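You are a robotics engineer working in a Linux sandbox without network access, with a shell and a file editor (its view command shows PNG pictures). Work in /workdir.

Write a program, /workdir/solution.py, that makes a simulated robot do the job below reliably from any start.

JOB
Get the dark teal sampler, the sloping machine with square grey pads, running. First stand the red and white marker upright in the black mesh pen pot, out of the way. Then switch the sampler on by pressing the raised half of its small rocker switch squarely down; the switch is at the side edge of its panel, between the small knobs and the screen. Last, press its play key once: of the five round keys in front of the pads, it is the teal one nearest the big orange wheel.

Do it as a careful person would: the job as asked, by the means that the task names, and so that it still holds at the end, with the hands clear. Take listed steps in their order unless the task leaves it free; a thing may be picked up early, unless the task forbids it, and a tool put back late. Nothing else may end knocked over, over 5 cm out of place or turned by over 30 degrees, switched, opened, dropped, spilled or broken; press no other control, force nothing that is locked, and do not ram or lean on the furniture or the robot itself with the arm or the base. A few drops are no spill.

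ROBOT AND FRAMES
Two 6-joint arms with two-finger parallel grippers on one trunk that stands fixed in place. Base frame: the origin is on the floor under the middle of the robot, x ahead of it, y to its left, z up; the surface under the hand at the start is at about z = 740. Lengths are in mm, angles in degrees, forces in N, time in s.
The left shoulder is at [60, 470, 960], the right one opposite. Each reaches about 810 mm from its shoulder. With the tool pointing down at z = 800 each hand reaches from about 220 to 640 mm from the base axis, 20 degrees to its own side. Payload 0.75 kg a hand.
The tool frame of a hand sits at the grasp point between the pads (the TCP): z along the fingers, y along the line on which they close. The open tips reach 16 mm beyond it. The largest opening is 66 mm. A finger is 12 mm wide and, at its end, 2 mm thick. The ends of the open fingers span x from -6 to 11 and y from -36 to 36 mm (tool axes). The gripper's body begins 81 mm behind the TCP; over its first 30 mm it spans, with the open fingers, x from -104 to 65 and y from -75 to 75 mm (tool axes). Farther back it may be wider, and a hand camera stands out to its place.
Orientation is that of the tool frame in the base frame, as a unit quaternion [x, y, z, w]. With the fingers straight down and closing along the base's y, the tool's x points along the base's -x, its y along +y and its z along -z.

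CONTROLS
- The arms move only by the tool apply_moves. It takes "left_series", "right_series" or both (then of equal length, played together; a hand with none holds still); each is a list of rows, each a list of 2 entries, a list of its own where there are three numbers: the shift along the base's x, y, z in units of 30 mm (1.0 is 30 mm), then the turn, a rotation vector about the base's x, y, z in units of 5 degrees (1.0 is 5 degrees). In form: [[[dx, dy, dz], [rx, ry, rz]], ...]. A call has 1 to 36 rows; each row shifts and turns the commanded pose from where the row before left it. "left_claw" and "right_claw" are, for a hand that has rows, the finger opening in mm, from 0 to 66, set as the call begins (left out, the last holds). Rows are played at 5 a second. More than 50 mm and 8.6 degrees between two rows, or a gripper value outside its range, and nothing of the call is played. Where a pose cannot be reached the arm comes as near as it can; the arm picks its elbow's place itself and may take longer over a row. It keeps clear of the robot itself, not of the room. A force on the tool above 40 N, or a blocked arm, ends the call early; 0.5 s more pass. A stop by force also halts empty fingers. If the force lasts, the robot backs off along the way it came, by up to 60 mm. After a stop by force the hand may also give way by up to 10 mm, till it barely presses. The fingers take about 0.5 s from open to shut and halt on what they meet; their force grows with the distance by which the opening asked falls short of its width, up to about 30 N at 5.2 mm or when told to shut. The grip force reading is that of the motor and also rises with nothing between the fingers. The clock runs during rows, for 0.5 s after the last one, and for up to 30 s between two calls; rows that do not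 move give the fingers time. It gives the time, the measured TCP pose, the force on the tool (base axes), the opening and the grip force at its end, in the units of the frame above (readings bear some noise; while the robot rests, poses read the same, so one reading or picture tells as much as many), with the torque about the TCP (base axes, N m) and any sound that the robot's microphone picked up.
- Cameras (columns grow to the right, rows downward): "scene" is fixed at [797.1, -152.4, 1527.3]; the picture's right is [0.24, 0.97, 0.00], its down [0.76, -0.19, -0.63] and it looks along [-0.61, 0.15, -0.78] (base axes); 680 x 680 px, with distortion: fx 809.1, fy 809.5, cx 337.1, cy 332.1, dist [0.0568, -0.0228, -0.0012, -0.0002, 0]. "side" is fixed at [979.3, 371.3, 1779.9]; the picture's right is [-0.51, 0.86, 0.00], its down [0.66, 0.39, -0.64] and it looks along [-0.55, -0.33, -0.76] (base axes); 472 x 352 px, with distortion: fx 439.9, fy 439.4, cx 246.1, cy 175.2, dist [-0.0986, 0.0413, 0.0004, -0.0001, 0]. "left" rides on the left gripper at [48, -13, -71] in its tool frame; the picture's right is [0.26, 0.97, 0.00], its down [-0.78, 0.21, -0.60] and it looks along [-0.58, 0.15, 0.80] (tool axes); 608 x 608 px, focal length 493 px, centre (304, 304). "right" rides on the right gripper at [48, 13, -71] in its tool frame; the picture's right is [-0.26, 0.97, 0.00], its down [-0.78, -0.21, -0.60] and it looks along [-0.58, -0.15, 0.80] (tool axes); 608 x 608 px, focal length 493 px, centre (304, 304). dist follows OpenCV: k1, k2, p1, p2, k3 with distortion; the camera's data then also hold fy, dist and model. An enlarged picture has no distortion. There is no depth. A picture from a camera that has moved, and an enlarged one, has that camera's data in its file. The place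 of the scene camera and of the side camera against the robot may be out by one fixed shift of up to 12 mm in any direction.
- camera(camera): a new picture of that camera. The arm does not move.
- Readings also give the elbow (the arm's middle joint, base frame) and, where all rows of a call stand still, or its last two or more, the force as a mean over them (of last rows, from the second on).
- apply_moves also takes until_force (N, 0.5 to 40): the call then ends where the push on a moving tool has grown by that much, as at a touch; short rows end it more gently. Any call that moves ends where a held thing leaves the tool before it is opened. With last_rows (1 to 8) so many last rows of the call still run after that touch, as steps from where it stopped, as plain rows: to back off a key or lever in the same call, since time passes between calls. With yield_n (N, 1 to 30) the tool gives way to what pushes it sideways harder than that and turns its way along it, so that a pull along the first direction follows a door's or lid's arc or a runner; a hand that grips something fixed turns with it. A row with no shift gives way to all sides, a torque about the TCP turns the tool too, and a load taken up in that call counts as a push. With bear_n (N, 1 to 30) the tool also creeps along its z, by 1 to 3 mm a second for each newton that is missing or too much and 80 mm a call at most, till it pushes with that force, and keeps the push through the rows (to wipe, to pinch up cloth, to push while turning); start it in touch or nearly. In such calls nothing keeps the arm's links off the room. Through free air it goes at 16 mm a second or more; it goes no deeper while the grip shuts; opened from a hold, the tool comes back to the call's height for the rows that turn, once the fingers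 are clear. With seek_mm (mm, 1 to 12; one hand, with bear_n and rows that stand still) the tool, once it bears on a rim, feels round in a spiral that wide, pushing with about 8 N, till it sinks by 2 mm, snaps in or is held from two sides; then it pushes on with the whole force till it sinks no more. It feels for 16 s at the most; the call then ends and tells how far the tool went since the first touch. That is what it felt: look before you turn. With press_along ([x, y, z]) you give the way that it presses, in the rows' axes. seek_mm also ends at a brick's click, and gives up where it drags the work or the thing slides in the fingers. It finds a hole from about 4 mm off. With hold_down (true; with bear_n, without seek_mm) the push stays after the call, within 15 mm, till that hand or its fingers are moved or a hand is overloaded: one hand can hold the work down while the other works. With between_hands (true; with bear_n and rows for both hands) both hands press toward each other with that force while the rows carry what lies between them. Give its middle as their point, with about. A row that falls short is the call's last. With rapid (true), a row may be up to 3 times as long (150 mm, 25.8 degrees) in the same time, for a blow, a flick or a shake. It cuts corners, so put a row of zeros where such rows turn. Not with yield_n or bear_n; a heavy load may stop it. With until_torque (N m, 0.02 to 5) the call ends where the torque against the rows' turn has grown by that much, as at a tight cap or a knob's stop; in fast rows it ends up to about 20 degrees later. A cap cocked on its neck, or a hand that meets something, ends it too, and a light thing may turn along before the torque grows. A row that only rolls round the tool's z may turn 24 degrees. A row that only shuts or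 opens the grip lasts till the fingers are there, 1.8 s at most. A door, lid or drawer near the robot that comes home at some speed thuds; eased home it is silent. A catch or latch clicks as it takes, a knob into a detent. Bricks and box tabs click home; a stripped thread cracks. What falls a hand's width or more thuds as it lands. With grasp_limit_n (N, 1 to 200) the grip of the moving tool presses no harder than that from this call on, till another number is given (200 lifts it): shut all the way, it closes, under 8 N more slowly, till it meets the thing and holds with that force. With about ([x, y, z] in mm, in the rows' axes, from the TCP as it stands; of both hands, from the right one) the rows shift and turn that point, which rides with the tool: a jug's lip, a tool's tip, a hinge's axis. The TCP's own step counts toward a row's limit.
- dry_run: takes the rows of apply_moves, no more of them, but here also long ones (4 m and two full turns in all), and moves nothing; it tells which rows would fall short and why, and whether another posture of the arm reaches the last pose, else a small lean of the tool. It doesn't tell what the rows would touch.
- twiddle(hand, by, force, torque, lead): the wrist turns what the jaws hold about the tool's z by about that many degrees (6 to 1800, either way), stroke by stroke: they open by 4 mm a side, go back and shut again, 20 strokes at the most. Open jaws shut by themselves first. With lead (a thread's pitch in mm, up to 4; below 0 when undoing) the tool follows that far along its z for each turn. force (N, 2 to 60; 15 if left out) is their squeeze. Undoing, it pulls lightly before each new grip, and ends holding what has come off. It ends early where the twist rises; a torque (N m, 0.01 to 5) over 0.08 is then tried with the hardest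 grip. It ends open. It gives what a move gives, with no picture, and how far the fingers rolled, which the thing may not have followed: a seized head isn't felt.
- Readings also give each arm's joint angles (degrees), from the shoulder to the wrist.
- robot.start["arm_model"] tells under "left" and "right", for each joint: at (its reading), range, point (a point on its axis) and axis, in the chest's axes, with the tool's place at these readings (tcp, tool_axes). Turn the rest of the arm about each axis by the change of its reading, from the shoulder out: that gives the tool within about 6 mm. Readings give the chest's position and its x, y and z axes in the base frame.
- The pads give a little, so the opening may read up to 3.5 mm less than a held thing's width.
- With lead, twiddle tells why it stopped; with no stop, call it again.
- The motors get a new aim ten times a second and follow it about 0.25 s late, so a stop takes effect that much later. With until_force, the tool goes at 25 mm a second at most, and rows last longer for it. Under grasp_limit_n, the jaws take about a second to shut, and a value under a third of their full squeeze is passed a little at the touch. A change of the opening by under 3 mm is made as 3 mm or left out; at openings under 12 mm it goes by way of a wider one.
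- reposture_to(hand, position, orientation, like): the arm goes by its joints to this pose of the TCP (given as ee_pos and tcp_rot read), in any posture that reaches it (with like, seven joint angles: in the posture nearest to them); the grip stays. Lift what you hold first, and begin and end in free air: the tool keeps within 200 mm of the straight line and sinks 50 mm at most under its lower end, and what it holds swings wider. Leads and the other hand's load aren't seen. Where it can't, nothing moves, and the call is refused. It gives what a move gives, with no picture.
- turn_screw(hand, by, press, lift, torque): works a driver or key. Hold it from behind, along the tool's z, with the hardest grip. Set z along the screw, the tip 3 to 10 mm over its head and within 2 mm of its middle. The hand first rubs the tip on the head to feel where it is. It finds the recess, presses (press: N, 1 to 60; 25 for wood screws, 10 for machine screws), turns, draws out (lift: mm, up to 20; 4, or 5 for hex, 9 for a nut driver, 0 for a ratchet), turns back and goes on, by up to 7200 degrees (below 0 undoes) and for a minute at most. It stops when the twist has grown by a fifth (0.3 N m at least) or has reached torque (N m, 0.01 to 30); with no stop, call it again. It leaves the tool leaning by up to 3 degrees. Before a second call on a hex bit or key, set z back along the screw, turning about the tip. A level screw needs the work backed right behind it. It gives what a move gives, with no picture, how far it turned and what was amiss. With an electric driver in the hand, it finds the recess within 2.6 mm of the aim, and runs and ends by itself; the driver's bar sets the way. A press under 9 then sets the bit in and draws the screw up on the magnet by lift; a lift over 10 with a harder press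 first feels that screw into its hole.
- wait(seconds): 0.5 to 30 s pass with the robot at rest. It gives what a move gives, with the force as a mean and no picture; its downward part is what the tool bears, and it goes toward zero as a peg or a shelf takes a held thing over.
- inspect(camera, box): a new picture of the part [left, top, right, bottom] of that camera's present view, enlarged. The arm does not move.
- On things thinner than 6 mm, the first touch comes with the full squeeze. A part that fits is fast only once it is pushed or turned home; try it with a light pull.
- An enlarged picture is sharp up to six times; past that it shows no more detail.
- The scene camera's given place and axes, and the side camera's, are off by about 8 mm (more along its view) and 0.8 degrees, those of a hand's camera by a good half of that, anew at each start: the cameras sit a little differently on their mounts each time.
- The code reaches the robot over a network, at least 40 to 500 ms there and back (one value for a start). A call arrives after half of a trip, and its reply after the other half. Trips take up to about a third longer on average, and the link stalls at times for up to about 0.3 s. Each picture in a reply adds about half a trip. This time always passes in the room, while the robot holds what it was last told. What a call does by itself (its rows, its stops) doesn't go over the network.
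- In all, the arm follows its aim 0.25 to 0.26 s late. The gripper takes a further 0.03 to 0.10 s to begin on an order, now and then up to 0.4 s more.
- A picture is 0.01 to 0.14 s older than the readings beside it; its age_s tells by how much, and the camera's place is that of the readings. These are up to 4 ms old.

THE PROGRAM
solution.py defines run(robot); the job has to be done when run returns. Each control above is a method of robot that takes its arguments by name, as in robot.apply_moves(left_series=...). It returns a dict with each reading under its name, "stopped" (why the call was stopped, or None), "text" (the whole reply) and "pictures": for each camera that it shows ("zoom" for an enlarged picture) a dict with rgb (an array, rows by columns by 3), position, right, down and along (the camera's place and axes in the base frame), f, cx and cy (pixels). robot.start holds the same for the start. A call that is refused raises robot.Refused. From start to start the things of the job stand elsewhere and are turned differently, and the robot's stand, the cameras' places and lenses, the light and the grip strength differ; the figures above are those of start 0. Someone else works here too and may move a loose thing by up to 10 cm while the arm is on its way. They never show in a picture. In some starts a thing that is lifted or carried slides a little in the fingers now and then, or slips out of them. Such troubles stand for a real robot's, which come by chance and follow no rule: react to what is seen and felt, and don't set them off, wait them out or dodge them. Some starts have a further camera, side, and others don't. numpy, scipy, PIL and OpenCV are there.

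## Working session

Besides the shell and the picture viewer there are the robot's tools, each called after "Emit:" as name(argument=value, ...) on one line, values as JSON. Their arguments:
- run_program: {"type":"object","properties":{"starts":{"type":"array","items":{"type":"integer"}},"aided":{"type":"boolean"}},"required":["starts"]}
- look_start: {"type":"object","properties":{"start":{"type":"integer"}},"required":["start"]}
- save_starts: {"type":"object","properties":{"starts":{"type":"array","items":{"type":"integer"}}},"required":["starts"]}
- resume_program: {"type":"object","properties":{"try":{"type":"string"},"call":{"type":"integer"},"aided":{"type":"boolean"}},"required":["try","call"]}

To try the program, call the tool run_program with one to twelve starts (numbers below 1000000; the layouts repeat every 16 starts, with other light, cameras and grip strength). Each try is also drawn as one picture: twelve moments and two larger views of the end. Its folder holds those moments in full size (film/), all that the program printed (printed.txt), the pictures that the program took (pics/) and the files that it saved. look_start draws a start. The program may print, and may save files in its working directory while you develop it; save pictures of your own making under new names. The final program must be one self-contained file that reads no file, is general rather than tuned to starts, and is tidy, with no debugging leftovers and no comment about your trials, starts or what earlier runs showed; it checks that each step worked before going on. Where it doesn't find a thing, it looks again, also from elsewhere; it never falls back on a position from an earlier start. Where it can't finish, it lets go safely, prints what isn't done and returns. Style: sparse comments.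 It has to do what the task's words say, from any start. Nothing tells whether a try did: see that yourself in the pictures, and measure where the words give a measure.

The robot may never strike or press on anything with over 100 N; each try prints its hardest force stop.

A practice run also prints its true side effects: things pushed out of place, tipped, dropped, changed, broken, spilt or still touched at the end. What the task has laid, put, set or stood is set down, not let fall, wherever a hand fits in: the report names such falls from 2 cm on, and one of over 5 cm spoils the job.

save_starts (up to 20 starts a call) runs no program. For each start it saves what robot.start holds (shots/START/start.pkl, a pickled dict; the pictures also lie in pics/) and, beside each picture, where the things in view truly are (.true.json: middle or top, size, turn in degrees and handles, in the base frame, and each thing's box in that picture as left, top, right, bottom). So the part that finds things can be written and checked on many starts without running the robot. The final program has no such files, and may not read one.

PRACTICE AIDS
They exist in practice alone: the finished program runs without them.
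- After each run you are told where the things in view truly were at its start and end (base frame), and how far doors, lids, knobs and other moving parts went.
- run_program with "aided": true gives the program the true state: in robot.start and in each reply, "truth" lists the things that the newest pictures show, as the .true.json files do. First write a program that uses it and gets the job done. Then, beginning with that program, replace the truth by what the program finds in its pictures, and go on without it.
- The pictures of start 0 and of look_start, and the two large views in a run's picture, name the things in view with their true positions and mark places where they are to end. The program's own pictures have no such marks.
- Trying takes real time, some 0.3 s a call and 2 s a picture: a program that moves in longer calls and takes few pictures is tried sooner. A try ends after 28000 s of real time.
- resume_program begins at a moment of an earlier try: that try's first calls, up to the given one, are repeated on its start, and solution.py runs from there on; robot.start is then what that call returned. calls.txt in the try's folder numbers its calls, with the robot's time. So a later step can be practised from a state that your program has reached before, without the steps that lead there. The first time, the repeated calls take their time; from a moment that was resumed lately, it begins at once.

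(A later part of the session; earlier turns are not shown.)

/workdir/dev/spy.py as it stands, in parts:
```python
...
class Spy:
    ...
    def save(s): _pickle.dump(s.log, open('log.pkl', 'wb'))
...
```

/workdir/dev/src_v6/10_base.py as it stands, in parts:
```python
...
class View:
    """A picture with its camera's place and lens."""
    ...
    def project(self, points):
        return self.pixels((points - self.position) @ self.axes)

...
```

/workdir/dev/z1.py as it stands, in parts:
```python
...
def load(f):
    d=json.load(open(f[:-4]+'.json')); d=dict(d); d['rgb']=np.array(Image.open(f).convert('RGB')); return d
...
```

```bash
cd /workdir && cat src/40_arm.py; cat dev/g.py
```

```text
# ---------------------------------------------------------------- desk and arms

class Desk:
    """What is known of the sampler and of the tall things near it."""

    def __init__(self):
        self.table = TABLE_GUESS
        self.origin = self.axes = self.yaw = self.pot = None
        self.glasses = []

    def set_sampler(self, origin, yaw):
        self.origin, self.yaw, self.axes = origin, yaw, panel_axes(yaw)
        self.table = origin[2] - PANEL_HEIGHT

    def on_panel(self, points):
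        return self.origin + points @ self.axes.T

    def room(self, points):
        """The least gap between these points and anything solid."""
        height = points[:, 2] - self.table
        gaps = [height, np.maximum(points[:, 0] - STAND_FRONT, points[:, 2] - STAND_TOP)]
        cylinders = [(glass, GLASS_RADIUS + 15, GLASS_HEIGHT) for glass in self.glasses]
        if self.pot is not None:
            cylinders.append((self.pot, POT_RADIUS, POT_HEIGHT))
        for foot, radius, top in cylinders:
            gaps.append(np.maximum(np.linalg.norm((points - foot)[:, :2], axis=1) - radius, height - top))
        if self.origin is not None:
            local = (points - self.origin) @ self.axes
            for low, high, rise in SAMPLER_SOLIDS:
                sheared = local - rise * local[:, :1] * UP
                gaps.append(np.maximum(low - local, sheared - high).max(1))
        return np.min(gaps)


def both_fingers(points, opening):
    points = points + [0, opening / 2, 0]
    return np.r_[points, points * [1, -1, 1]]


def between(start, end, step):
    """Evenly spaced points after start and up to end, no coordinate changing by more than step."""
    return np.linspace(start, end, 1 + max(1, int(np.ceil(np.max(np.abs(end - start) / step)))))[1:]


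class Arm:
    """One arm and its camera. Postures are true joint angles: the readings plus their offsets."""

    LEVERS = np.array([600, 600, 450, 200, 250, 150])
    ERROR_SPREAD = np.r_[[2.5 * DEG] * 6, [0.7 * DEG] * 3, [5.0] * 3]
    DRAWN_IN = np.array([0, -15, 105, 0, 0, 0]) * DEG
    # A stretched arm reads its friction as a great force unless shoulder and elbow pull back in turn.
    FOLD = np.array([(0, -19, -1, 0, 0, 0), (0, -17, 22, 0, 0, 0)]) * DEG

    def __init__(self, robot, side, desk):
        self.robot, self.side, self.desk = robot, side, desk
        start = robot.start
        model, view = start["arm_model"][side], View(start["pictures"][side])
        chest, trunk = np.array(start["chest position"]), np.transpose(start["chest axes"])
        self.jointed = [low < high for low, high in model["range"]]
        self.zero, self.limits = (np.array(model[key])[self.jointed] * DEG for key in ("at", "range"))
        self.spins = unit(np.array(model["axis"])[self.jointed] @ trunk.T)
        self.pivots = np.array(model["point"])[self.jointed] @ trunk.T + chest
        self.shoulder = self.pivots[1]
        position = chest + trunk @ model["tcp"]
        axes = Rotation.from_matrix(trunk @ np.transpose(model["tool_axes"])).as_matrix()
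        self.tool = position, axes
        self.mount = (view.position - position) @ axes, axes.T @ view.axes
        self.errors = np.zeros(12)  # joint offsets, then the turn and shift of the camera
        self.sightings, self.finger_marks = [], None
        self.read, self.aim, self.anchored = self.zero, self.zero, False
        self.claw, self.opening, self.load = WIDE, start[side + "_opening"], NO_POINTS
        self.clicks = 0
        # Per joint, the aim leads the reading by a sag and by friction in the sense of its last move.
        self.lag = np.array([(0, 0.17), (-1.7, 1.3), (-0.3, 0.4), (0, 0.15), (0, 0.17), (0, 0.18)]) * DEG
        self.doubt = np.array([np.diag([0.5, 0.25]) ** 2 * band ** 2 for band in self.lag[:, 1]])
        self.sense = np.zeros(6)

    @property
    def posture(self):
        return self.read + self.errors[:6]

    def chain(self, q):
        """Position and axes of the tool, and each joint's point and axis."""
        turn, shift, pivots, spins = np.eye(3), np.zeros(3), [], []
        for pivot, spin, angle in zip(self.pivots, self.spins, q - self.zero):
            pivots.append(turn @ pivot + shift)
            spins.append(turn @ spin)
            turn = turn @ rot(spin * angle)
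            shift = pivots[-1] - turn @ pivot
        return turn @ self.tool[0] + shift, turn @ self.tool[1], np.array(pivots), np.array(spins)

    def pose(self, q=None):
        return self.chain(self.posture if q is None else q)[:2]

    def invert(self, position, axes, q):
        for _ in range(40):
            at, turned, pivots, spins = self.chain(q)
            miss = np.r_[position - at, 200 * rotvec(axes @ turned.T)]
            if miss @ miss < 1e-4:
                return q
            slope = np.c_[np.cross(spins, at - pivots), 200 * spins]
            step = np.linalg.solve(slope @ slope.T + 2 * np.eye(6), slope @ miss)
            q = q + step * min(1, 0.4 / np.abs(step).max())
        return None

    def solve(self, position, axes):
        """The elbow-up posture for a pose, if it keeps off the joints' limits and straight positions."""
        wrist = position + axes @ self.tool[1].T @ (self.pivots[4] - self.tool[0])
        longest = np.linalg.norm(self.pivots[2] - self.shoulder) + np.linalg.norm(self.pivots[4] - self.pivots[2])
        q = self.invert(position, axes, self.zero) if np.linalg.norm(wrist - self.shoulder) < longest else None
        if q is None:
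            return None
        if np.sin(q[4]) < 0:
            q = q * [1, 1, 1, 1, -1, 1] + [0, 0, 0, np.pi, 0, np.pi]
        q = (q + np.pi) % (2 * np.pi) - np.pi
        low, high = self.limits.T + [[5 * DEG], [-5 * DEG]] + self.errors[:6]
        return q if (q > low).all() and (q < high).all() and q[2] > 32 * DEG and q[4] > 14 * DEG else None

    def clearance(self, q, opening, extra=NO_POINTS):
        """The hand's least gap to the desk and to its own arm; the fingertips count only as extra points."""
        position, axes, pivots, _ = self.chain(q)
        local = np.r_[HAND, both_fingers(FINGER_SHANK, opening), extra]
        points = position + local @ axes.T
        column = np.linalg.norm((points - self.shoulder)[:, :2], axis=1).min() - 130
        front, back = points[local[:, 2] > -134] - pivots[4], unit(pivots[2] - pivots[4])
        forearm = front - np.maximum(front @ back, 0)[:, None] * back
        return min(self.desk.room(points), column, 3 * (np.linalg.norm(forearm, axis=1).min() - 35))

    def gap(self, q):
        """The clearance with the fingertips and with what they hold."""
        return self.clearance(q, self.claw, np.r_[both_fingers(FINGER_TIP, self.claw), self.load])

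    def route(self, goal):
        """A way through the joints to a posture, lifted or drawn in as far as needed, and slower with a load."""
        start, step = self.posture, np.minimum(26 / self.LEVERS, 5.5 * DEG) * (0.6 if len(self.load) else 1)
        lead = [start] + [start + bend for bend in self.FOLD if start[2] < min(50 * DEG, goal[2] - 15 * DEG)]
        enough = min(30, self.gap(start) - 3, self.gap(goal) - 3)
        ends, best = np.array([lead[-1], goal]), (-np.inf, None)
        lifted = [ends - [0, lift * DEG, 0, 0, 0, 0] for lift in (4, 8, 14, 22, 32)]
        drawn_in = [ends + (self.DRAWN_IN - ends) * [0, part, part, 0, 0, 0] for part in (0.3, 0.6, 1)]
        for detour in [[], *lifted, *drawn_in]:
            corners = [*lead, *detour, goal]
            path = np.concatenate([between(a, b, step) for a, b in zip(corners, corners[1:])])
            best = max(best, (min(map(self.gap, path)), path), key=lambda way: way[0])
            if best[0] >= enough:
                break
        if best[0] < min(0, self.gap(start) - 3):
            raise Unfinished(f"the {self.side} arm has no free way")
        return best[1]

    def straight(self, position, axes, step):
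        """The postures on the tool's straight way to a pose."""
        path, (start, turned) = [self.posture], self.pose()
        turn = rotvec(axes @ turned.T)
        count = 1 + int(max(np.linalg.norm(position - start) / step, np.linalg.norm(turn) / (4 * DEG)))
        for part in np.arange(1, count + 1) / count:
            path.append(self.invert(start + part * (position - start), rot(part * turn) @ turned, path[-1]))
            if path[-1] is None:
                raise Unfinished(f"the {self.side} arm cannot reach so far")
        return path[1:]

    def take(self, reply):
        """Keep the readings of a reply, and tell why the call was stopped, if it was."""
        rough = np.array(reply[self.side + "_joint angles"])[self.jointed] * DEG
        axes = Rotation.from_quat(reply[self.side + "_tcp_rot"]).as_matrix()
        fine = self.invert(np.array(reply[self.side + "_ee_pos"]), axes, rough)
        self.read = rough if fine is None else fine
        self.opening = reply[self.side + "_opening"]
        self.clicks += sum(line.count("click") for line in reply["text"].splitlines() if line.startswith("heard"))
        return reply["stopped"]

    def play(self, rows, rapid=False):
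        stopped = self.take(self.robot.apply_moves(
            **{self.side + "_series": rows, self.side + "_claw": self.claw}, rapid=rapid))
        self.anchored = self.anchored and not stopped
        return stopped

    def grip(self, opening):
        self.claw = float(opening)
        self.play([STILL] * 4)

    def release(self):
        self.load = NO_POINTS
        self.grip(AJAR)

    def check_hold(self):
        if len(self.load) and self.opening < 11:
            self.load = NO_POINTS
            raise Lost

    def anchor(self):
        """Rows only shift the commanded pose, so set it to a known one that leaves the arm where it is."""
        self.aim, self.sense = self.read + self.lags(self.read, 0), np.zeros(6)
        (position, axes), like = self.pose(self.aim), np.zeros(len(self.jointed))
        like[self.jointed] = self.read / DEG
        with suppress(self.robot.Refused):
            self.anchored = not self.take(self.robot.reposture_to(
                hand=self.side, position=position.tolist(), like=like.tolist(),
                orientation=Rotation.from_matrix(axes).as_quat().tolist()))

    def lag_weights(self, q, sense):
        """The shoulder's sag and friction grow with the reach."""
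        load = np.ones(6)
        load[1] = np.linalg.norm((self.chain(q)[2][4] - self.shoulder)[:2]) / 600
        return np.c_[load, load * sense]

    def lags(self, q, sense):
        return (self.lag * self.lag_weights(q, sense)).sum(1)

    def learn_lag(self, moved):
        for j, weights in enumerate(self.lag_weights(self.read, self.sense)):
            size = self.lag[j, 1]
            self.doubt[j] += np.diag([0.3, 0.1]) ** 2 * size ** 2 * min(0.15 + moved / 150, 1.5)
            if abs(self.sense[j]) == 1:
                spread = self.doubt[j] @ weights
                gain = spread / (weights @ spread + (0.05 * size + 0.12 * DEG) ** 2)
                self.lag[j] += gain * (self.aim[j] - self.read[j] - weights @ self.lag[j])
                self.lag[j, 1] = max(self.lag[j, 1], 0.08 * DEG)
                self.doubt[j] -= np.outer(gain, spread)

    def follow(self, path, free=True, rapid=False):
        """Play a list of postures and tell why it was stopped, if it was. Free moves refine the lag."""
        aims, before, last = [self.aim], self.read, self.posture
        for q in path:
            self.sense, last = np.clip(self.sense + (q - last) / (0.15 * DEG), -1, 1), q
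            aim = q - self.errors[:6] + self.lags(q, self.sense)
            (p, a), (p_next, a_next) = self.pose(aims[-1]), self.pose(aim)
            parts = max(np.linalg.norm(p_next - p) / 42, np.linalg.norm(rotvec(a_next @ a.T)) / (7.5 * DEG))
            aims += list(np.linspace(aims[-1], aim, 2 + int(parts / (3 if rapid else 1)))[1:])
        self.aim, poses = aims[-1], [self.pose(aim) for aim in aims]
        rows = [[((p_next - p) / 30).tolist(), (rotvec(a_next @ a.T) / (5 * DEG)).tolist()]
                for (p, a), (p_next, a_next) in zip(poses, poses[1:])] + [STILL]
        for first in range(0, len(rows), 36):
            stopped = self.play(rows[first:first + 36], rapid)
            if stopped:
                break
        self.check_hold()
        if free and self.anchored:
            self.learn_lag(np.abs(self.read - before) @ self.LEVERS)
        return stopped

    def move(self, way, free=True, rapid=False):
        """Follow the way that a function gives, anew after a stop, which friction alone can cause."""
        for _ in range(6):
            if not self.anchored:
                self.anchor()
            stopped = self.follow(way(), free, rapid)
            if not stopped:
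                return
        raise Unfinished(f"the {self.side} arm is held up ({stopped})")

    def travel(self, goal):
        if goal is None:
            raise Unfinished(f"the {self.side} arm cannot reach so far")
        self.move(lambda: self.route(goal))

    def line(self, position, axes, step=15, free=True):
        self.move(lambda: self.straight(position, axes, step), free)

    def settle(self, position, axes, slack, along=UP):
        """Repeat a straight move till the tool is within the slack across and along a direction."""
        for _ in range(7):
            self.line(position, axes)
            miss = self.pose()[0] - position
            if np.linalg.norm(np.cross(miss, along)) < slack[0] and abs(miss @ along) < slack[1]:
                return

    def poise(self, position, axes, way):
        """Come to rest just before a place. Steps that all go one way leave the friction as it will be in a push."""
        for slack in (1.8, 2.2, 2.6, 3, 3, 3.5, 3.5, 3.5):
            self.travel(self.solve(position - 50 * way, axes))
            for back in (33, 19, 8):
                self.line(position - back * way, axes)
            if np.linalg.norm(np.cross(self.pose()[0] - position, unit(way))) < slack:
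                return
        raise Unfinished(f"the {self.side} hand does not get into place")

    def spring_back(self):
        """Leave a key briskly and by the shoulder alone, the other joints resting, so that nothing rubs on it."""
        self.sense, reach = np.zeros(6), np.linalg.norm((self.pose()[0] - self.shoulder)[:2])
        self.move(lambda: [self.posture - [0, 42 / reach, 0, 0, 0, 0]], free=False, rapid=True)

    def park(self):
        place = self.shoulder * [1, 0.95, 1] + [270, 0, 125]
        if np.linalg.norm(self.pose()[0] - place) > 70:
            self.travel(self.solve(place, frame(-UP, self.shoulder - place)))

    def camera(self, read, errors):
        position, axes = self.pose(read + errors[:6])
        return position + axes @ (self.mount[0] + errors[9:]), axes @ rot(errors[6:9]) @ self.mount[1]

    def look(self):
        """A picture from the hand, with the camera's place put right."""
        view = View(self.robot.camera(camera=self.side)["pictures"][self.side])
        axes = view.axes @ self.mount[1].T
        read = self.invert(view.position - axes @ self.mount[0], axes, self.read)
        self.read = self.read if read is None else read
        view.position, view.axes = self.camera(self.read, self.errors)
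        position, axes = self.pose()
        view.hide(np.split(position + both_fingers(FINGER_HULL, self.opening) @ axes.T, 2))
        return view

    def viewpoints(self, target, distance):
        """Postures that show the target between the open fingers, or beside their load, with the line of sight."""
        out = unit((target - self.shoulder) * [1, 1, 0])
        spot = [0.3 * np.sign(self.mount[0][1]), -0.42, 1] if len(self.load) else [0, -0.17, 1]
        side, square, found = np.cross(out, UP), frame(-UP, -out), []
        for tilt, swing, roll in product((-25, 0, 20, 40, 58), (-22, 0, 22), range(-160, 161, 40)):
            axes = rot(side * tilt * DEG) @ rot(out * swing * DEG) @ square @ rot(roll * DEG * UP)
            sight = axes @ self.mount[1] @ unit(spot)
            q = self.solve(target - distance * sight - axes @ self.mount[0], axes) if sight[2] < -0.5 else None
            if q is not None and q[2] > 40 * DEG and self.gap(q) > 45:
                found.append((q, sight))
        return found

    def look_at(self, target, distance, seen_from=()):
        """Look steeply at a target, from a posture unlike those given; None if there is none."""
        def cost(viewpoint):
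            q, sight = viewpoint
            novelty = min([np.linalg.norm((q - other) * [1, 1.5, 1, 1.5, 1.5, 0.5]) for other in seen_from] + [1.6])
            return np.arccos(-sight[2]) + 0.15 * np.abs(q - self.posture).max() - novelty

        if not len(self.load):
            self.claw = WIDE
        viewpoints = self.viewpoints(target, distance) or self.viewpoints(target, distance + 90)
        if not viewpoints:
            return None
        self.travel(min(viewpoints, key=cost)[0])
        return self.look()

    def in_camera(self, points, errors):
        """Tool points in the camera's axes."""
        return (points - self.mount[0] - errors[9:]) @ rot(errors[6:9]) @ self.mount[1]

    def mark_fingers(self, view):
        """Keep the outlines of the open fingertips, if they show against a bright ground."""
        part = np.linspace(0.1, 0.9, 9)[:, None]
        way = np.repeat(FINGER_EDGES[:, 1] - FINGER_EDGES[:, 0], 9, 0)
        line = np.repeat(FINGER_EDGES[:, 0], 9, 0) + np.tile(part, (3, 1)) * way
        core = np.tile([2, 4, -4], (len(line), 1))
        points, ahead, inside = (both_fingers(p, self.opening) for p in (line, line + 0.01 * way, core))
        uv, ahead, inside = (view.pixels(self.in_camera(p, self.errors)) for p in (points, ahead, inside))
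        normal = unit(ahead - uv)[:, ::-1] * [1, -1]
        normal *= np.sign(((inside - uv) * normal).sum(1))[:, None]
        shifts = np.array(list(product(range(-90, 91, 2), repeat=2)))
        for finger in np.split(np.arange(len(uv)), 2):
            outer, inner = (sample(view.tone, uv[finger] + shifts[:, None] + d * normal[finger]) for d in (-4, 4))
            uv[finger] += shifts[np.nan_to_num(outer - inner).clip(-0.2, 0.6).sum(1).argmax()]
        offset, height = edge_steps(view.tone, uv, normal, 7)
        good = height > 0.25
        if good.reshape(6, 9).sum(1).min() >= 5:
            self.finger_marks = points[good], view.rays(uv + offset[:, None] * normal)[good] @ view.axes, normal[good]
        return self.finger_marks is not None

    def misfits(self, errors, origin, yaw):
        """How badly these errors and this sampler pose explain all that the camera has seen."""
        parts = [errors / self.ERROR_SPREAD]
        if self.finger_marks:
            points, rays, normal = self.finger_marks
            local = self.in_camera(points, errors)
            parts.append(250 * ((local / local[:, 2:] - rays / rays[:, 2:])[:, :2] * normal).sum(1))
        for read, turn, shift, middle in self.sightings:
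            position, axes = self.camera(read, errors)
            local = turn @ middle + shift
            miss = position + axes @ local - origin - panel_axes(yaw) @ middle
            parts.append(miss / (0.002 * np.linalg.norm(local)))
            parts.append(rotvec(axes @ turn @ panel_axes(yaw).T) / (0.2 * DEG))
        return np.concatenate(parts)
import sys,pickle,time; sys.path.insert(0,'/workdir/dev')
import numpy as np
from cam import load
from truth import truth
from lg import *
class R:
    class Refused(Exception): pass
def setup(s):
    r=R(); r.start=load(s)
    job=Job(r); T=truth(s); desk=job.desk
    sw=T['sampler power switch']; ax=sw['axis']; desk.set_sampler(np.array(sw['centre'],float)-[0,0,4],np.arctan2(-ax[0],ax[1]))
    desk.pot=np.r_[(T['pen pot']['centre'][:2] if 'pen pot' in T else [512,-55]),740.]; desk.glasses=[np.r_[np.array(sw['centre'][:2])+[-102,219],740.]] if s%16!=4 else []
    m=T['marker pen']; ends=np.array(m['centre'])+np.outer([-67.5,67.5],heading(m['yaw']*DEG))
    return job,ends
if __name__=='__main__':
  for s in range(16):
    job,ends=setup(s); o=[]
    for arm in job.arms:
        t=time.time(); cost,p,Rr=pick_plan(arm,ends)
        if p is None: o.append('none'); continue
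        held=(ends-p)@Rr; c,pp,RR=stand_plan(arm,held)
        if pp is None: o.append('regrasp %.0f %.1fs'%(cost,time.time()-t)); continue
        o.append('cost %.0f slant %.0f lean %.0f capup %d body %.0f | place %.0f az %.0f %.1fs'%(cost,np.arcsin(abs(held[1,2]-held[0,2])/135)/DEG,np.arcsin(Rr[2,1])/DEG,np.linalg.norm(held[1])<50,hand_gap(arm,arm.solve(p,Rr)),c,np.arctan2(RR[1,2],RR[0,2])/DEG,time.time()-t))
    print(s,'   ||  '.join(o))
    if s in(0,1,3,4,9,13):
        for P,S in((ROCKER,ROCKER_STYLES),(PLAY_KEY,KEY_STYLES)):
            for arm in job.arms:
                t=time.time(); c,A,tip=press_plan(arm,P,S); print('      ',arm.side,'%.1f'%c,A is not None and A[:,2]@job.desk.axes,tip,'%.1fs'%(time.time()-t), len(arm.viewpoints(job.desk.on_panel(PANEL_MIDDLE),290)))
```

```bash
cd /workdir && cat src/10_base.py; cat src/30_things.py
```

```text
"""Stand the marker in the pen pot, switch the sampler on and press its play key.

Lengths are in mm and angles in radians. Each arm calibrates its joints and its camera on
the sampler's panel and on its own fingertips, and then works from what that camera sees.
"""
from contextlib import suppress
from itertools import chain, product

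import cv2
import numpy as np
from scipy.optimize import least_squares, minimize
from scipy.spatial import cKDTree
from scipy.spatial.transform import Rotation

DEG = np.pi / 180
UP = np.array([0.0, 0.0, 1.0])
TABLE_GUESS, REACH = 740.0, 680.0

MARKER_LENGTH, MARKER_RADIUS = 135.0, 9.0
# Red tail, white barrel and red cap, each as places along the marker with their radii
MARKER_PARTS = [((-67.5, 8.2), (-59.5, 8.2)), ((-59.5, 8.2), (21.5, 8.2)), ((21.5, 8.5), (62, 8.9), (67.5, 7))]
POT_RADIUS, POT_HEIGHT, POT_FLOOR = 40.0, 98.0, 4.0
GLASS_RADIUS, GLASS_HEIGHT = 45.0, 120.0

# Panel frame: origin on the panel under the switch, x to the screen, z out of the panel.
PANEL_SLOPE, PANEL_HEIGHT = 5.75 * DEG, 78.0
ROCKER = np.array([6.0, 0.0, 8.0])
PLAY_KEY = np.array([-140.0, -170.0, 5.4])
SCREEN = np.array([(x, y, 0.95 * (x - 33)) for x in range(48, 74, 4) for y in range(-240, -59, 10)])
SCREEN_SIGHT = np.array([0.0, -150.0, 15.0])
# Ways to press, as cost, forward tilt and sideways lean. A key bounces least under a fingertip's corner.
ROCKER_STYLES = [(0.6 * np.hypot(*way), *way) for way in product(range(0, 46, 4), range(-24, 25, 6))]
KEY_STYLES = [(0, 25, 21), (8, 15, 25), (11, -15, 25), (18, 35, 15)]
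KEY_DRIFT = 0.28  # aimed this much toward the shoulder, the soft arm pushes without rubbing
# Keys, pads, knobs and wheel: x, y, half width, corner radius, foot z, top z
CONTROLS = np.array(
    [(x, y, r, r, 0.4, 3.3) for x, r in ((-141, 5.8), (-115, 5.6)) for y in (-59, -81, -103, -125)]
    + [(5, y, 5.6, 5.6, 0.5, 3.4) for y in (-72, -98, -124)]
    + [(-140, -170 - 40 * i, 8.75, 8.75, 0.3, 5.35) for i in range(5)]
    + [(x, -170 - 40 * i, 16.45, 8.7, 0.3, 6.0) for x in (0, -45, -90) for i in range(5)]
    + [(x, y, 6.65, 6.65, 20.8, 20.8) for x, y in ((-60, 0), (-60, -37), (-10, -37))]
    + [(-123, -17, 15.55, 15.55, 16.9, 16.9)], float)
CONTROL_CENTRES = np.c_[CONTROLS[:, :2], CONTROLS[:, 4:6].mean(1)]
PADS = CONTROL_CENTRES[CONTROLS[:, 2] > CONTROLS[:, 3]]
LANDMARKS = CONTROLS[:, 1] > -150  # the pads repeat, so only these tell one row from the next
PANEL_MIDDLE = np.array([-80.0, -110.0, 0.0])
# Solids as lowest corner, highest corner and rise along x: the body, its knobs and sliders,
# the screen, the hull of the side cheek, and all that stands behind.
SAMPLER_SOLIDS = [((-198, -380, -99), (110, 35, 6), 0), ((-150, -135, 0), (-48, 12, 22), 0),
                  ((-50, -135, 0), (2, -25, 22), 0), ((30, -380, -99), (110, 35, -22), 0.95),
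                  ((-195, 19, -99), (110, 35, 39), 0.18), ((105, -999, -99), (999, 120, 330), 0)]

# The robot: the edge of its stand (base frame) and its hand (tool frame; finger y from the pad).
STAND_FRONT, STAND_TOP = 180.0, 833.0
HAND_BOXES = [[(-20, -75, -100), (20, 75, -76)], [(-38, -22, -135), (20, 22, -100)],
              [(-112, -25, -140), (-62, 25, -92)], [(40, -28, -92), (68, 28, -65)],
              [(-32, -32, -235), (32, 32, -135)]]
HAND = np.array([p for low, high in HAND_BOXES
                 for p in product(*(np.linspace(a, b, 2 + (b - a) // 30) for a, b in zip(low, high)))])
FINGER_SECTIONS = np.array([list(product(*section)) for section in (
    [(-1.5, 8.1), (0, 2.2), (15.4,)], [(-9, 13.7), (2, 10.8), (-4,)], [(-27, 27), (7, 22), (-50,)])])
CARRIAGE = np.array([(x, y, z) for x, z in ((-45, -72), (20, -65)) for y in (13, 22)])
FINGER_TIP = FINGER_SECTIONS[0]
FINGER_SHANK = np.linspace(FINGER_SECTIONS[1], FINGER_SECTIONS[2], 8).reshape(-1, 3)
FINGER_HULL = np.r_[FINGER_TIP, FINGER_SHANK, CARRIAGE]
FINGER_EDGES = np.array([[(8.15, 2.65, 15.35), (12.15, 10.77, -4)], [(8.15, 0, 15.35), (-1.45, -0.1, 15.3)],
                         [(-1.45, -0.1, 15.3), (-12.35, 2.96, -14)]])
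WIDE, AJAR = 66.0, 42.0
NO_POINTS = np.zeros((0, 3))
STILL = [[0, 0, 0], [0, 0, 0]]


class Unfinished(Exception):
    """A step that cannot be completed."""


class Lost(Exception):
    """The marker is not where it was: moved on the desk, or slipped from the fingers."""


def unit(v):
    v = np.asarray(v, float)
    return v / np.linalg.norm(v, axis=-1, keepdims=True)


def rot(vector):
    return cv2.Rodrigues(np.asarray(vector, float))[0]


def rotvec(matrix):
    return Rotation.from_matrix(matrix).as_rotvec()


def heading(angle):
    return np.stack([np.cos(angle), np.sin(angle), np.zeros_like(angle, dtype=float)], -1)


def frame(z, x):
    """Axes with the given z, and x as near to the given one as it can be."""
    z = unit(z)
    x = unit(x - z * (x @ z))
    return np.c_[x, np.cross(z, x), z]


def panel_axes(yaw):
    return rot(yaw * UP) @ rot([0, -PANEL_SLOPE, 0])


def sample(image, uv):
    """Bilinear values of an image at pixel places of any shape; NaN outside it."""
    flat = np.nan_to_num(uv.reshape(-1, 2), nan=-9).clip(-9, 9999).astype(np.float32)
    rows = np.resize(flat, (len(flat) // 1024 + 1, 1024, 2))
    values = cv2.remap(image, rows, None, cv2.INTER_LINEAR, borderValue=(np.nan,) * 4)
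    return values.reshape(-1, *image.shape[2:])[:len(flat)].reshape(uv.shape[:-1] + image.shape[2:])


class View:
    """A picture with its camera's place and lens."""

    def __init__(self, picture):
        self.rgb = np.asarray(picture["rgb"])[..., :3].astype(np.float32)
        self.position = np.array(picture["position"], float)
        self.axes = Rotation.from_matrix(np.c_[picture["right"], picture["down"], picture["along"]]).as_matrix()
        self.f = picture["f"]
        self.lens = np.array([[self.f, 0, picture["cx"]], [0, picture.get("fy", self.f), picture["cy"]], [0, 0, 1]])
        self.dist = np.array(picture.get("dist", np.zeros(5)), float)
        self.colour = cv2.GaussianBlur(self.rgb, (0, 0), 1.0)
        self.tone = np.log(self.colour @ np.float32([0.25, 0.5, 0.25]) + 8)
        self.hidden = np.zeros(self.tone.shape, np.uint8)

    def pixels(self, local):
        with np.errstate(all="ignore"):
            n = local[..., :2] / local[..., 2:]
            r2 = (n ** 2).sum(-1, keepdims=True)
            n = n * (1 + self.dist[0] * r2 + self.dist[1] * r2 ** 2)
            n = np.where((local[..., 2:] > 1) & (r2 < 1.5), n, np.nan)
        return n * np.diag(self.lens)[:2] + self.lens[:2, 2]

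    def project(self, points):
        return self.pixels((points - self.position) @ self.axes)

    def at(self, image, points):
        return sample(image, self.project(points))

    def fill(self, image, points, value):
        """Paint the outline of a convex solid into an image."""
        uv = self.project(points)
        uv = uv[np.isfinite(uv[:, 0])].clip(-3000, 3000)
        if len(uv):
            cv2.fillConvexPoly(image, cv2.convexHull((16 * uv).astype(np.int32)), value, shift=4)

    def hide(self, solids):
        mask = np.zeros_like(self.hidden)
        for points in solids:
            self.fill(mask, points, 1)
        self.hidden |= cv2.dilate(mask, np.ones((15, 15), np.uint8))

    def shown(self):
        return np.where(self.hidden, np.float32(np.nan), self.tone)

    def rays(self, uv):
        n = cv2.undistortPoints(np.array(uv, float).reshape(-1, 1, 2), self.lens, self.dist)[:, 0]
        return unit(np.c_[n, np.ones(len(n))] @ self.axes.T)

    def red(self, least=0.27):
        """Redness from 0 to 1. Glare leaves a red thing only pink, and wood is too yellow to count."""
        r, g, b = self.colour.transpose(2, 0, 1) + 6
        return np.clip(0.5 + ((r - g - np.maximum(g - b, (b - g) / 2)) / r - least) / 0.16, 0, 1)

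    def yellow(self):
        r, g, b = self.colour.transpose(2, 0, 1) + 4
        return ((g > 1.7 * b) & (r < 1.4 * g) & (r > 0.9 * g) & (g > 50)).astype(np.float32)


# ---------------------------------------------------------------- loose things

def table_grid(step, z):
    x, y = np.meshgrid(np.arange(130, 760, step), np.arange(-650, 650, step), indexing="ij")
    return np.stack([x, y, np.full(x.shape, z)], -1).astype(float)


def patches(view, mask, z, step, least):
    """The mask's connected patches as points on a level plane, of at least that area."""
    grid = table_grid(step, z)
    flat = (view.at(mask, grid) > 0.5).astype(np.uint8)
    flat = cv2.morphologyEx(flat, cv2.MORPH_CLOSE, np.ones((4, 4), np.uint8), anchor=(1, 1))
    count, labels, stats, _ = cv2.connectedComponentsWithStats(flat)
    return [grid[labels == i] for i in range(1, count) if stats[i, 4] * step ** 2 >= least]


def find_marker(view, table):
    """Tail end and cap end of the marker where it lies whole in view, else None."""
    reds = [p for p in patches(view, view.red(), table + MARKER_RADIUS, 1.5, 50) if len(p) < 1100]
    best, best_misfit = None, np.inf
    for cap, tail in product(reds, reds):
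        apart = cap.mean(0) - tail.mean(0)
        if len(cap) < max(1.3 * len(tail), 180) or not 85 < np.linalg.norm(apart) < 128:
            continue
        axis = unit(apart)
        across = np.cross(UP, axis)
        top, collar = np.percentile(cap @ axis, (99, 1))
        bottom = np.percentile(tail @ axis, 2)
        centre = cap.mean(0) + axis * ((top + bottom) / 2 - cap.mean(0) @ axis)
        barrel = view.at(view.colour, centre + np.arange(-45, 10, 4)[:, None] * axis)
        lid = view.at(view.colour, cap)
        white = np.nan_to_num(barrel[:, 1] / np.nanmedian(lid[:, 1])) > 1.7
        misfit = max(abs(top - bottom - MARKER_LENGTH) / 20, abs(top - collar - 48) / 16,
                     abs(np.std(cap @ across) - 5.5) / 4)
        if white.mean() > 0.7 and misfit < min(1, best_misfit):
            best, best_misfit = centre + np.outer([-0.5, 0.5], MARKER_LENGTH * axis), misfit
    return best


def marker_parts(ends):
    """Points on the outlines of the tail, the barrel and the cap of a marker with these ends."""
    axis = unit(ends[1] - ends[0])
    ring = heading(np.arange(20) * np.pi / 10) @ frame(axis, np.eye(3)[np.abs(axis).argmin()]).T
    return [np.concatenate([ends.mean(0) + s * axis + r * ring for s, r in part]) for part in MARKER_PARTS]


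def draw_marker(view, ends):
    """For each pixel, what a marker with these ends would show there: nothing, tail, barrel or cap as 0 to 3."""
    image = np.zeros_like(view.hidden)
    far_to_near = 1 if (view.position - ends.mean(0)) @ (ends[1] - ends[0]) > 0 else -1
    for part, points in list(enumerate(marker_parts(ends), 1))[::far_to_near]:
        view.fill(image, points, part)
    return image.ravel()


def fit_marker(view, ends, backed, others=()):
    """The ends fitted to the picture, hardly moving in the backed direction, and the match from -1 to 1.

    Tail and cap count alike, but glare may wash out the one that shows smaller. Other first guesses may be given.
    """
    axis = unit(ends[1] - ends[0])
    ways = np.array([axis, unit(np.cross(backed, axis)), backed])
    moves = np.array([np.outer(share, ways[i]).ravel() for share, i in
                      (((1, 1), 0), ((1, 0), 1), ((0, 1), 1), ((1, 0), 2), ((0, 1), 2))])
    spread = np.array([6, 6, 6, 1.5, 1.5])
    red = np.maximum(2 * view.red(0.21) - 1, np.float32(0.7) * view.hidden - 1).ravel()
    areas = np.bincount(draw_marker(view, ends), minlength=4).clip(300)
    tail, cap = (red.clip(-0.2), red) if areas[1] < areas[3] else (red, red.clip(-0.2))
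    evidence = np.array([0 * red, tail, -red.clip(0), cap])

    def moved(x):
        new = ends + (x @ moves).reshape(2, 3)
        return new.mean(0) + np.outer([-0.5, 0.5], MARKER_LENGTH * unit(new[1] - new[0]))

    def match(x):
        image = draw_marker(view, moved(x))
        pixels = np.flatnonzero(image > 0)
        parts = image[pixels]
        return (np.bincount(parts, evidence[parts, pixels], 4) / np.bincount(parts, None, 4).clip(areas)).sum() / 2

    def cost(x):
        return 0.03 * np.log1p((x / spread) ** 2).sum() - match(x)

    def refine(x):
        for size in (0.6, 0.25):
            simplex = x + size * np.r_[np.zeros((1, 5)), np.diag(spread)]
            x = minimize(cost, x, method="Nelder-Mead", options=dict(initial_simplex=simplex, xatol=0.2, fatol=2e-3)).x
        return x

    guesses = (np.array([ends, *others]) - ends).reshape(-1, 6) @ np.linalg.pinv(moves)
    best = min(map(refine, sorted(guesses, key=cost)[:3]), key=cost)
    return moved(best), match(best)


def find_glasses(view, table):
    """Places of all yellow patches that could be a glass of juice."""
    return [patch.mean(0) for patch in patches(view, view.yellow(), table + 45, 3, 2500) if len(patch) < 1600]


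def pot_score(view, places):
    """How much a dark rim over a dark base, with see-through mesh between, shows at each place."""
    def share(contrast, low, high):
        seen = np.isfinite(contrast).sum(1).clip(16)
        return (np.nansum(contrast.clip(low, high), 1) / seen / high).clip(0)

    tone, ring = view.shown(), heading(np.arange(28) * np.pi / 14)
    inner, wire, outer = (view.at(tone, places[:, None] + (POT_HEIGHT - 1.5) * UP + r * ring) for r in (33, 38.5, 44))
    base, around = (view.at(tone, places[:, None] + 3 * UP + r * ring) for r in (27, 44))
    edge, mesh = share(outer - wire, -0.3, 0.4), share(np.minimum(inner, outer) - wire, 0, 0.25)
    return np.cbrt(edge * mesh * share(around - base, -0.3, 0.5))


def find_pot(view, table, near=0 * UP, within=REACH):
    """Foot of the pot's axis and the score of that place."""
    places = table_grid(4, table).reshape(-1, 3)
    places = places[np.linalg.norm((places - near)[:, :2], axis=1) < within]
    places = places[view.at(view.tone, places) < np.percentile(view.tone, 85) - 0.3]
    if not len(places):
        return None, 0.0
    rough = places[np.argsort(-pot_score(view, places))[:40]]
    fine = np.array([(x, y, 0) for x, y in product(range(-3, 4), repeat=2)])
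    places = (rough[:, None] + fine).reshape(-1, 3)
    score = pot_score(view, places)
    return places[score.argmax()], float(score.max())


def stands_in_pot(views, pot):
    """Whether all views agree on a red end at the marker's height over the pot."""
    spots = pot + np.array([(x, y, 0) for x, y in product(range(-60, 61, 2), repeat=2) if np.hypot(x, y) < 60])
    reds = [view.red() for view in views]
    areas = [4 * np.all([view.at(red, spots + height * UP) > 0.5 for view, red in zip(views, reds)], 0).sum()
             for height in POT_FLOOR + MARKER_LENGTH - np.arange(3, 20, 4)]
    return max(areas) > 90


def screen_glow(view, desk):
    """How much brighter the sampler's screen is than its grey pads; 0 where either is out of sight."""
    screen, pads = (view.at(view.shown(), desk.on_panel(points)) for points in (SCREEN, PADS))
    if min(np.isfinite(screen).mean(), np.isfinite(pads).mean()) < 0.3:
        return 0.0
    return np.nanmedian(screen) - np.nanmedian(pads)
```

View /workdir/runs/045_start224/pics/041_left.png

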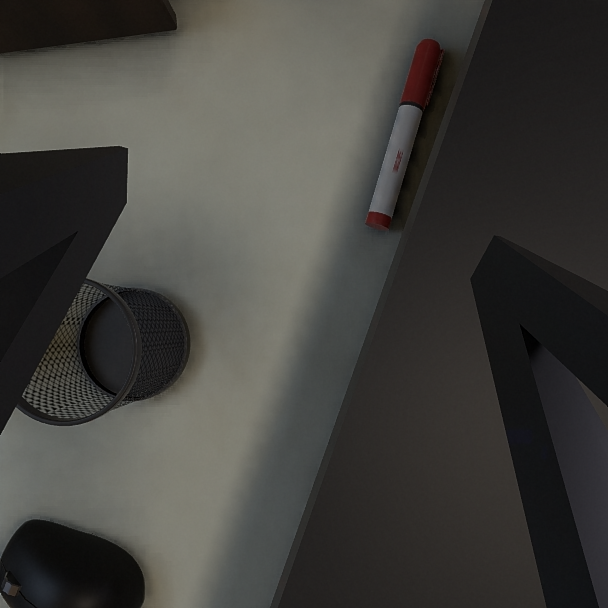

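View /workdir/runs/045_start224/film.png

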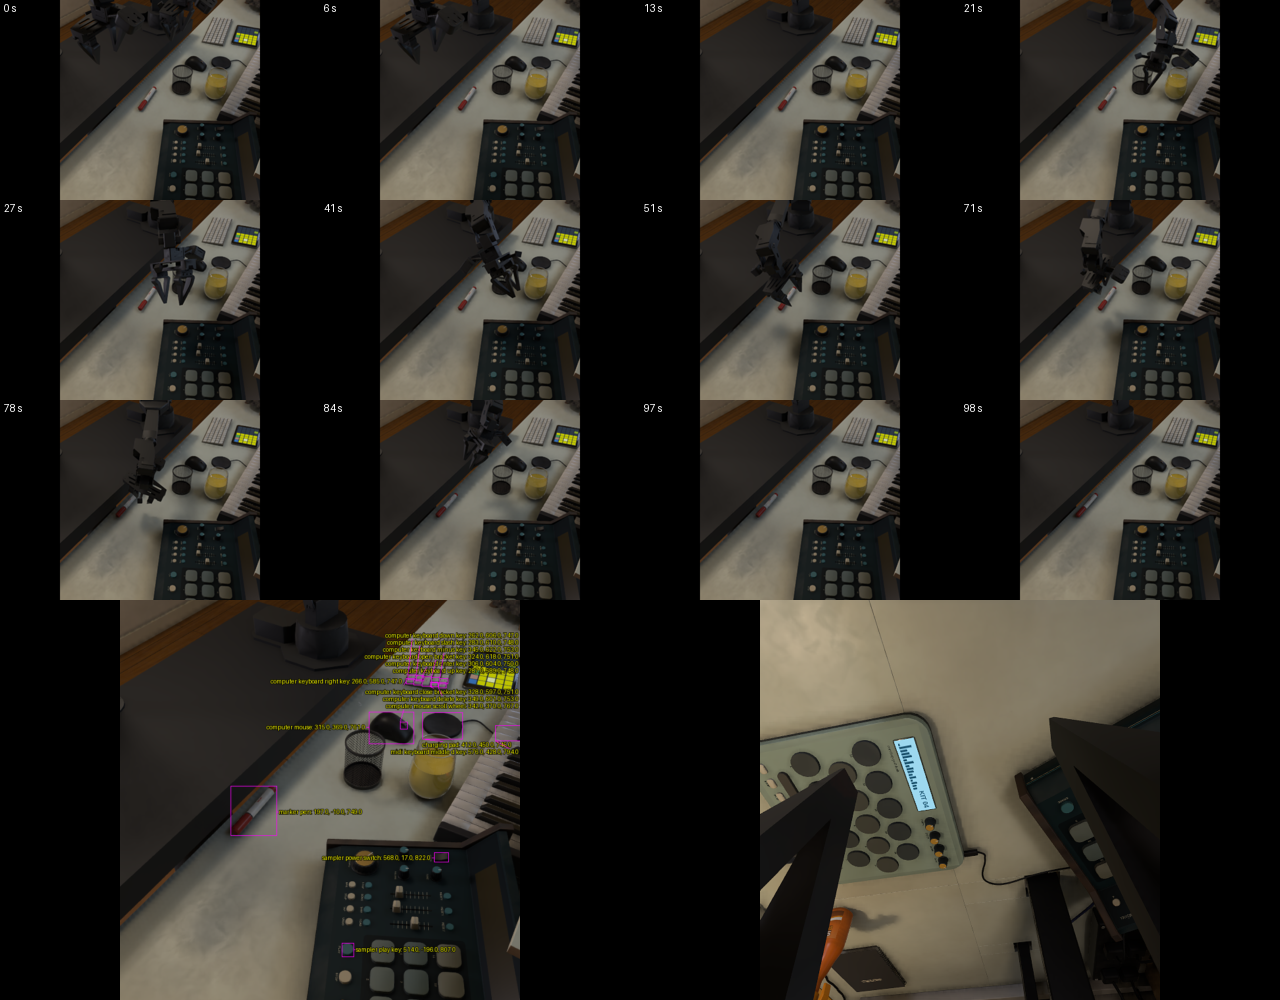

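```bash
cd /workdir && grep -h "MARK\|find_marker" runs/*/notes.txt | grep -o " m \[[^]]*\]/[-0-9]*" | sort | uniq -c | sort -k4 -n | awk '{print}' | sed 's/\[ */[/' | awk '{print $3,$4,$5}' | sed 's/\[//' | sort -n | head -40; ls runs | wc -l
```

```text
183. 229. 33.]/54
197. -10. 749.]/-87
207. 212. 935.]/32
216. 51. 852.]/102
216. 53. 750.]/102
218. 208. 937.]/-163
219. 207. 836.]/-164
220. 201. 936.]/-144
222. 199. 836.]/-158
231. 59. 850.]/93
231. 61. 749.]/93
231. 61. 806.]/94
232. 67. 748.]/-82
235. 213. 835.]/146
236. 211. 834.]/-178
236. 242. 936.]/32
237. 214. 935.]/-169
238. 215. 936.]/143
238. 240. 835.]/45
238. 240. 935.]/9
239. 248. 936.]/85
240. 241. 835.]/-101
240. 242. 935.]/-73
240. 245. 935.]/79
241. 240. 834.]/73
241. 241. 834.]/-20
241. 260. 833.]/92
243. 291. 833.]/-129
244. 260. 935.]/95
245. 292. 935.]/-133
245. 64. 749.]/-83
249. 297. 832.]/102
249. 299. 933.]/99
251. 292. 834.]/123
252. 291. 937.]/131
253. 185. 749.]/-110
253. 185. 749.]/-111
253. 77. 750.]/77
253. 80. 749.]/-156
254. 143. 849.]/-44
165
```

```bash
cd /workdir && cat dev/lg.py; cat > dev/s1.py <<'E'
import sys; sys.path.insert(0,'/workdir/dev')
from lg import *
import json
from PIL import Image
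def pic(p):
    d=json.load(open(p+'.json')); d['rgb']=np.array(Image.open(p+'.png').convert('RGB')); return d
ims=[]
for p in sys.argv[2:]:
    d=pic(p); 
    d=d.get('camera',d) if 'position' not in d else d
    v=View(d); im=cv2.resize((v.rgb**0.6*255**0.4).clip(0,255).astype(np.uint8),None,fx=2,fy=2,interpolation=cv2.INTER_CUBIC)
    for (x,z,c) in ((180,833,(255,0,0)),(180,800,(0,255,0)),(180,740,(0,128,255)),(160,740,(255,255,0))):
        for y in range(-400,401,40):
            uv=v.project(np.array([x,y,z],float))
            if np.isfinite(uv).all(): cv2.circle(im,tuple((2*uv+0.5).astype(int)),2,c,-1)
    ims.append(im)
h=max(i.shape[0] for i in ims)
Image.fromarray(np.hstack([np.pad(i,((0,h-i.shape[0]),(0,0),(0,0))) for i in ims])).save(sys.argv[1])
E
head -c 600 runs/045_start224/pics/007_scene.json; python3 dev/s1.py /tmp/a.png runs/045_start224/pics/007_scene runs/045_start224/pics/008_side
```

```text
import sys,pickle,glob; sys.path.insert(0,'/workdir/dev')
for f in sorted(glob.glob('/workdir/src/*.py')): exec(open(f).read())
np.set_printoptions(suppress=True,precision=2,linewidth=220)
def loadlog(run):
    L=pickle.load(open(f'/workdir/runs/{run}/log.pkl','rb'))
    for n,a,e in L:
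        for p in e.get('pictures',{}).values(): p['rgb']=cv2.imdecode(p['rgb'],1)
    return L
class Stub:
    def __init__(s,L): s.start=L[0][2]
def arms(L):
    d=Desk(); return {h:Arm(Stub(L),h,d) for h in('left','right')}
def torque(a,e):
    p,R,P,S=a.chain(e['arm']['read']); h=a.side
    return np.cross(S,p-P)@np.array(e[h+'_force'])/1000+S@np.array(e[h+'_moment'])
{"position": [650.4, -480.5, 1443.2], "right": [0.8476, 0.5306, 0.0], "down": [0.3756, -0.5999, -0.7064], "along": [-0.3748, 0.5988, -0.7078], "f": 813.4, "cx": 337.1, "cy": 332.1, "fy": 813.8, "dist": [0.0568, -0.0228, -0.0012, -0.0002, 0], "model": "radial", "age_s": 0.03}
```

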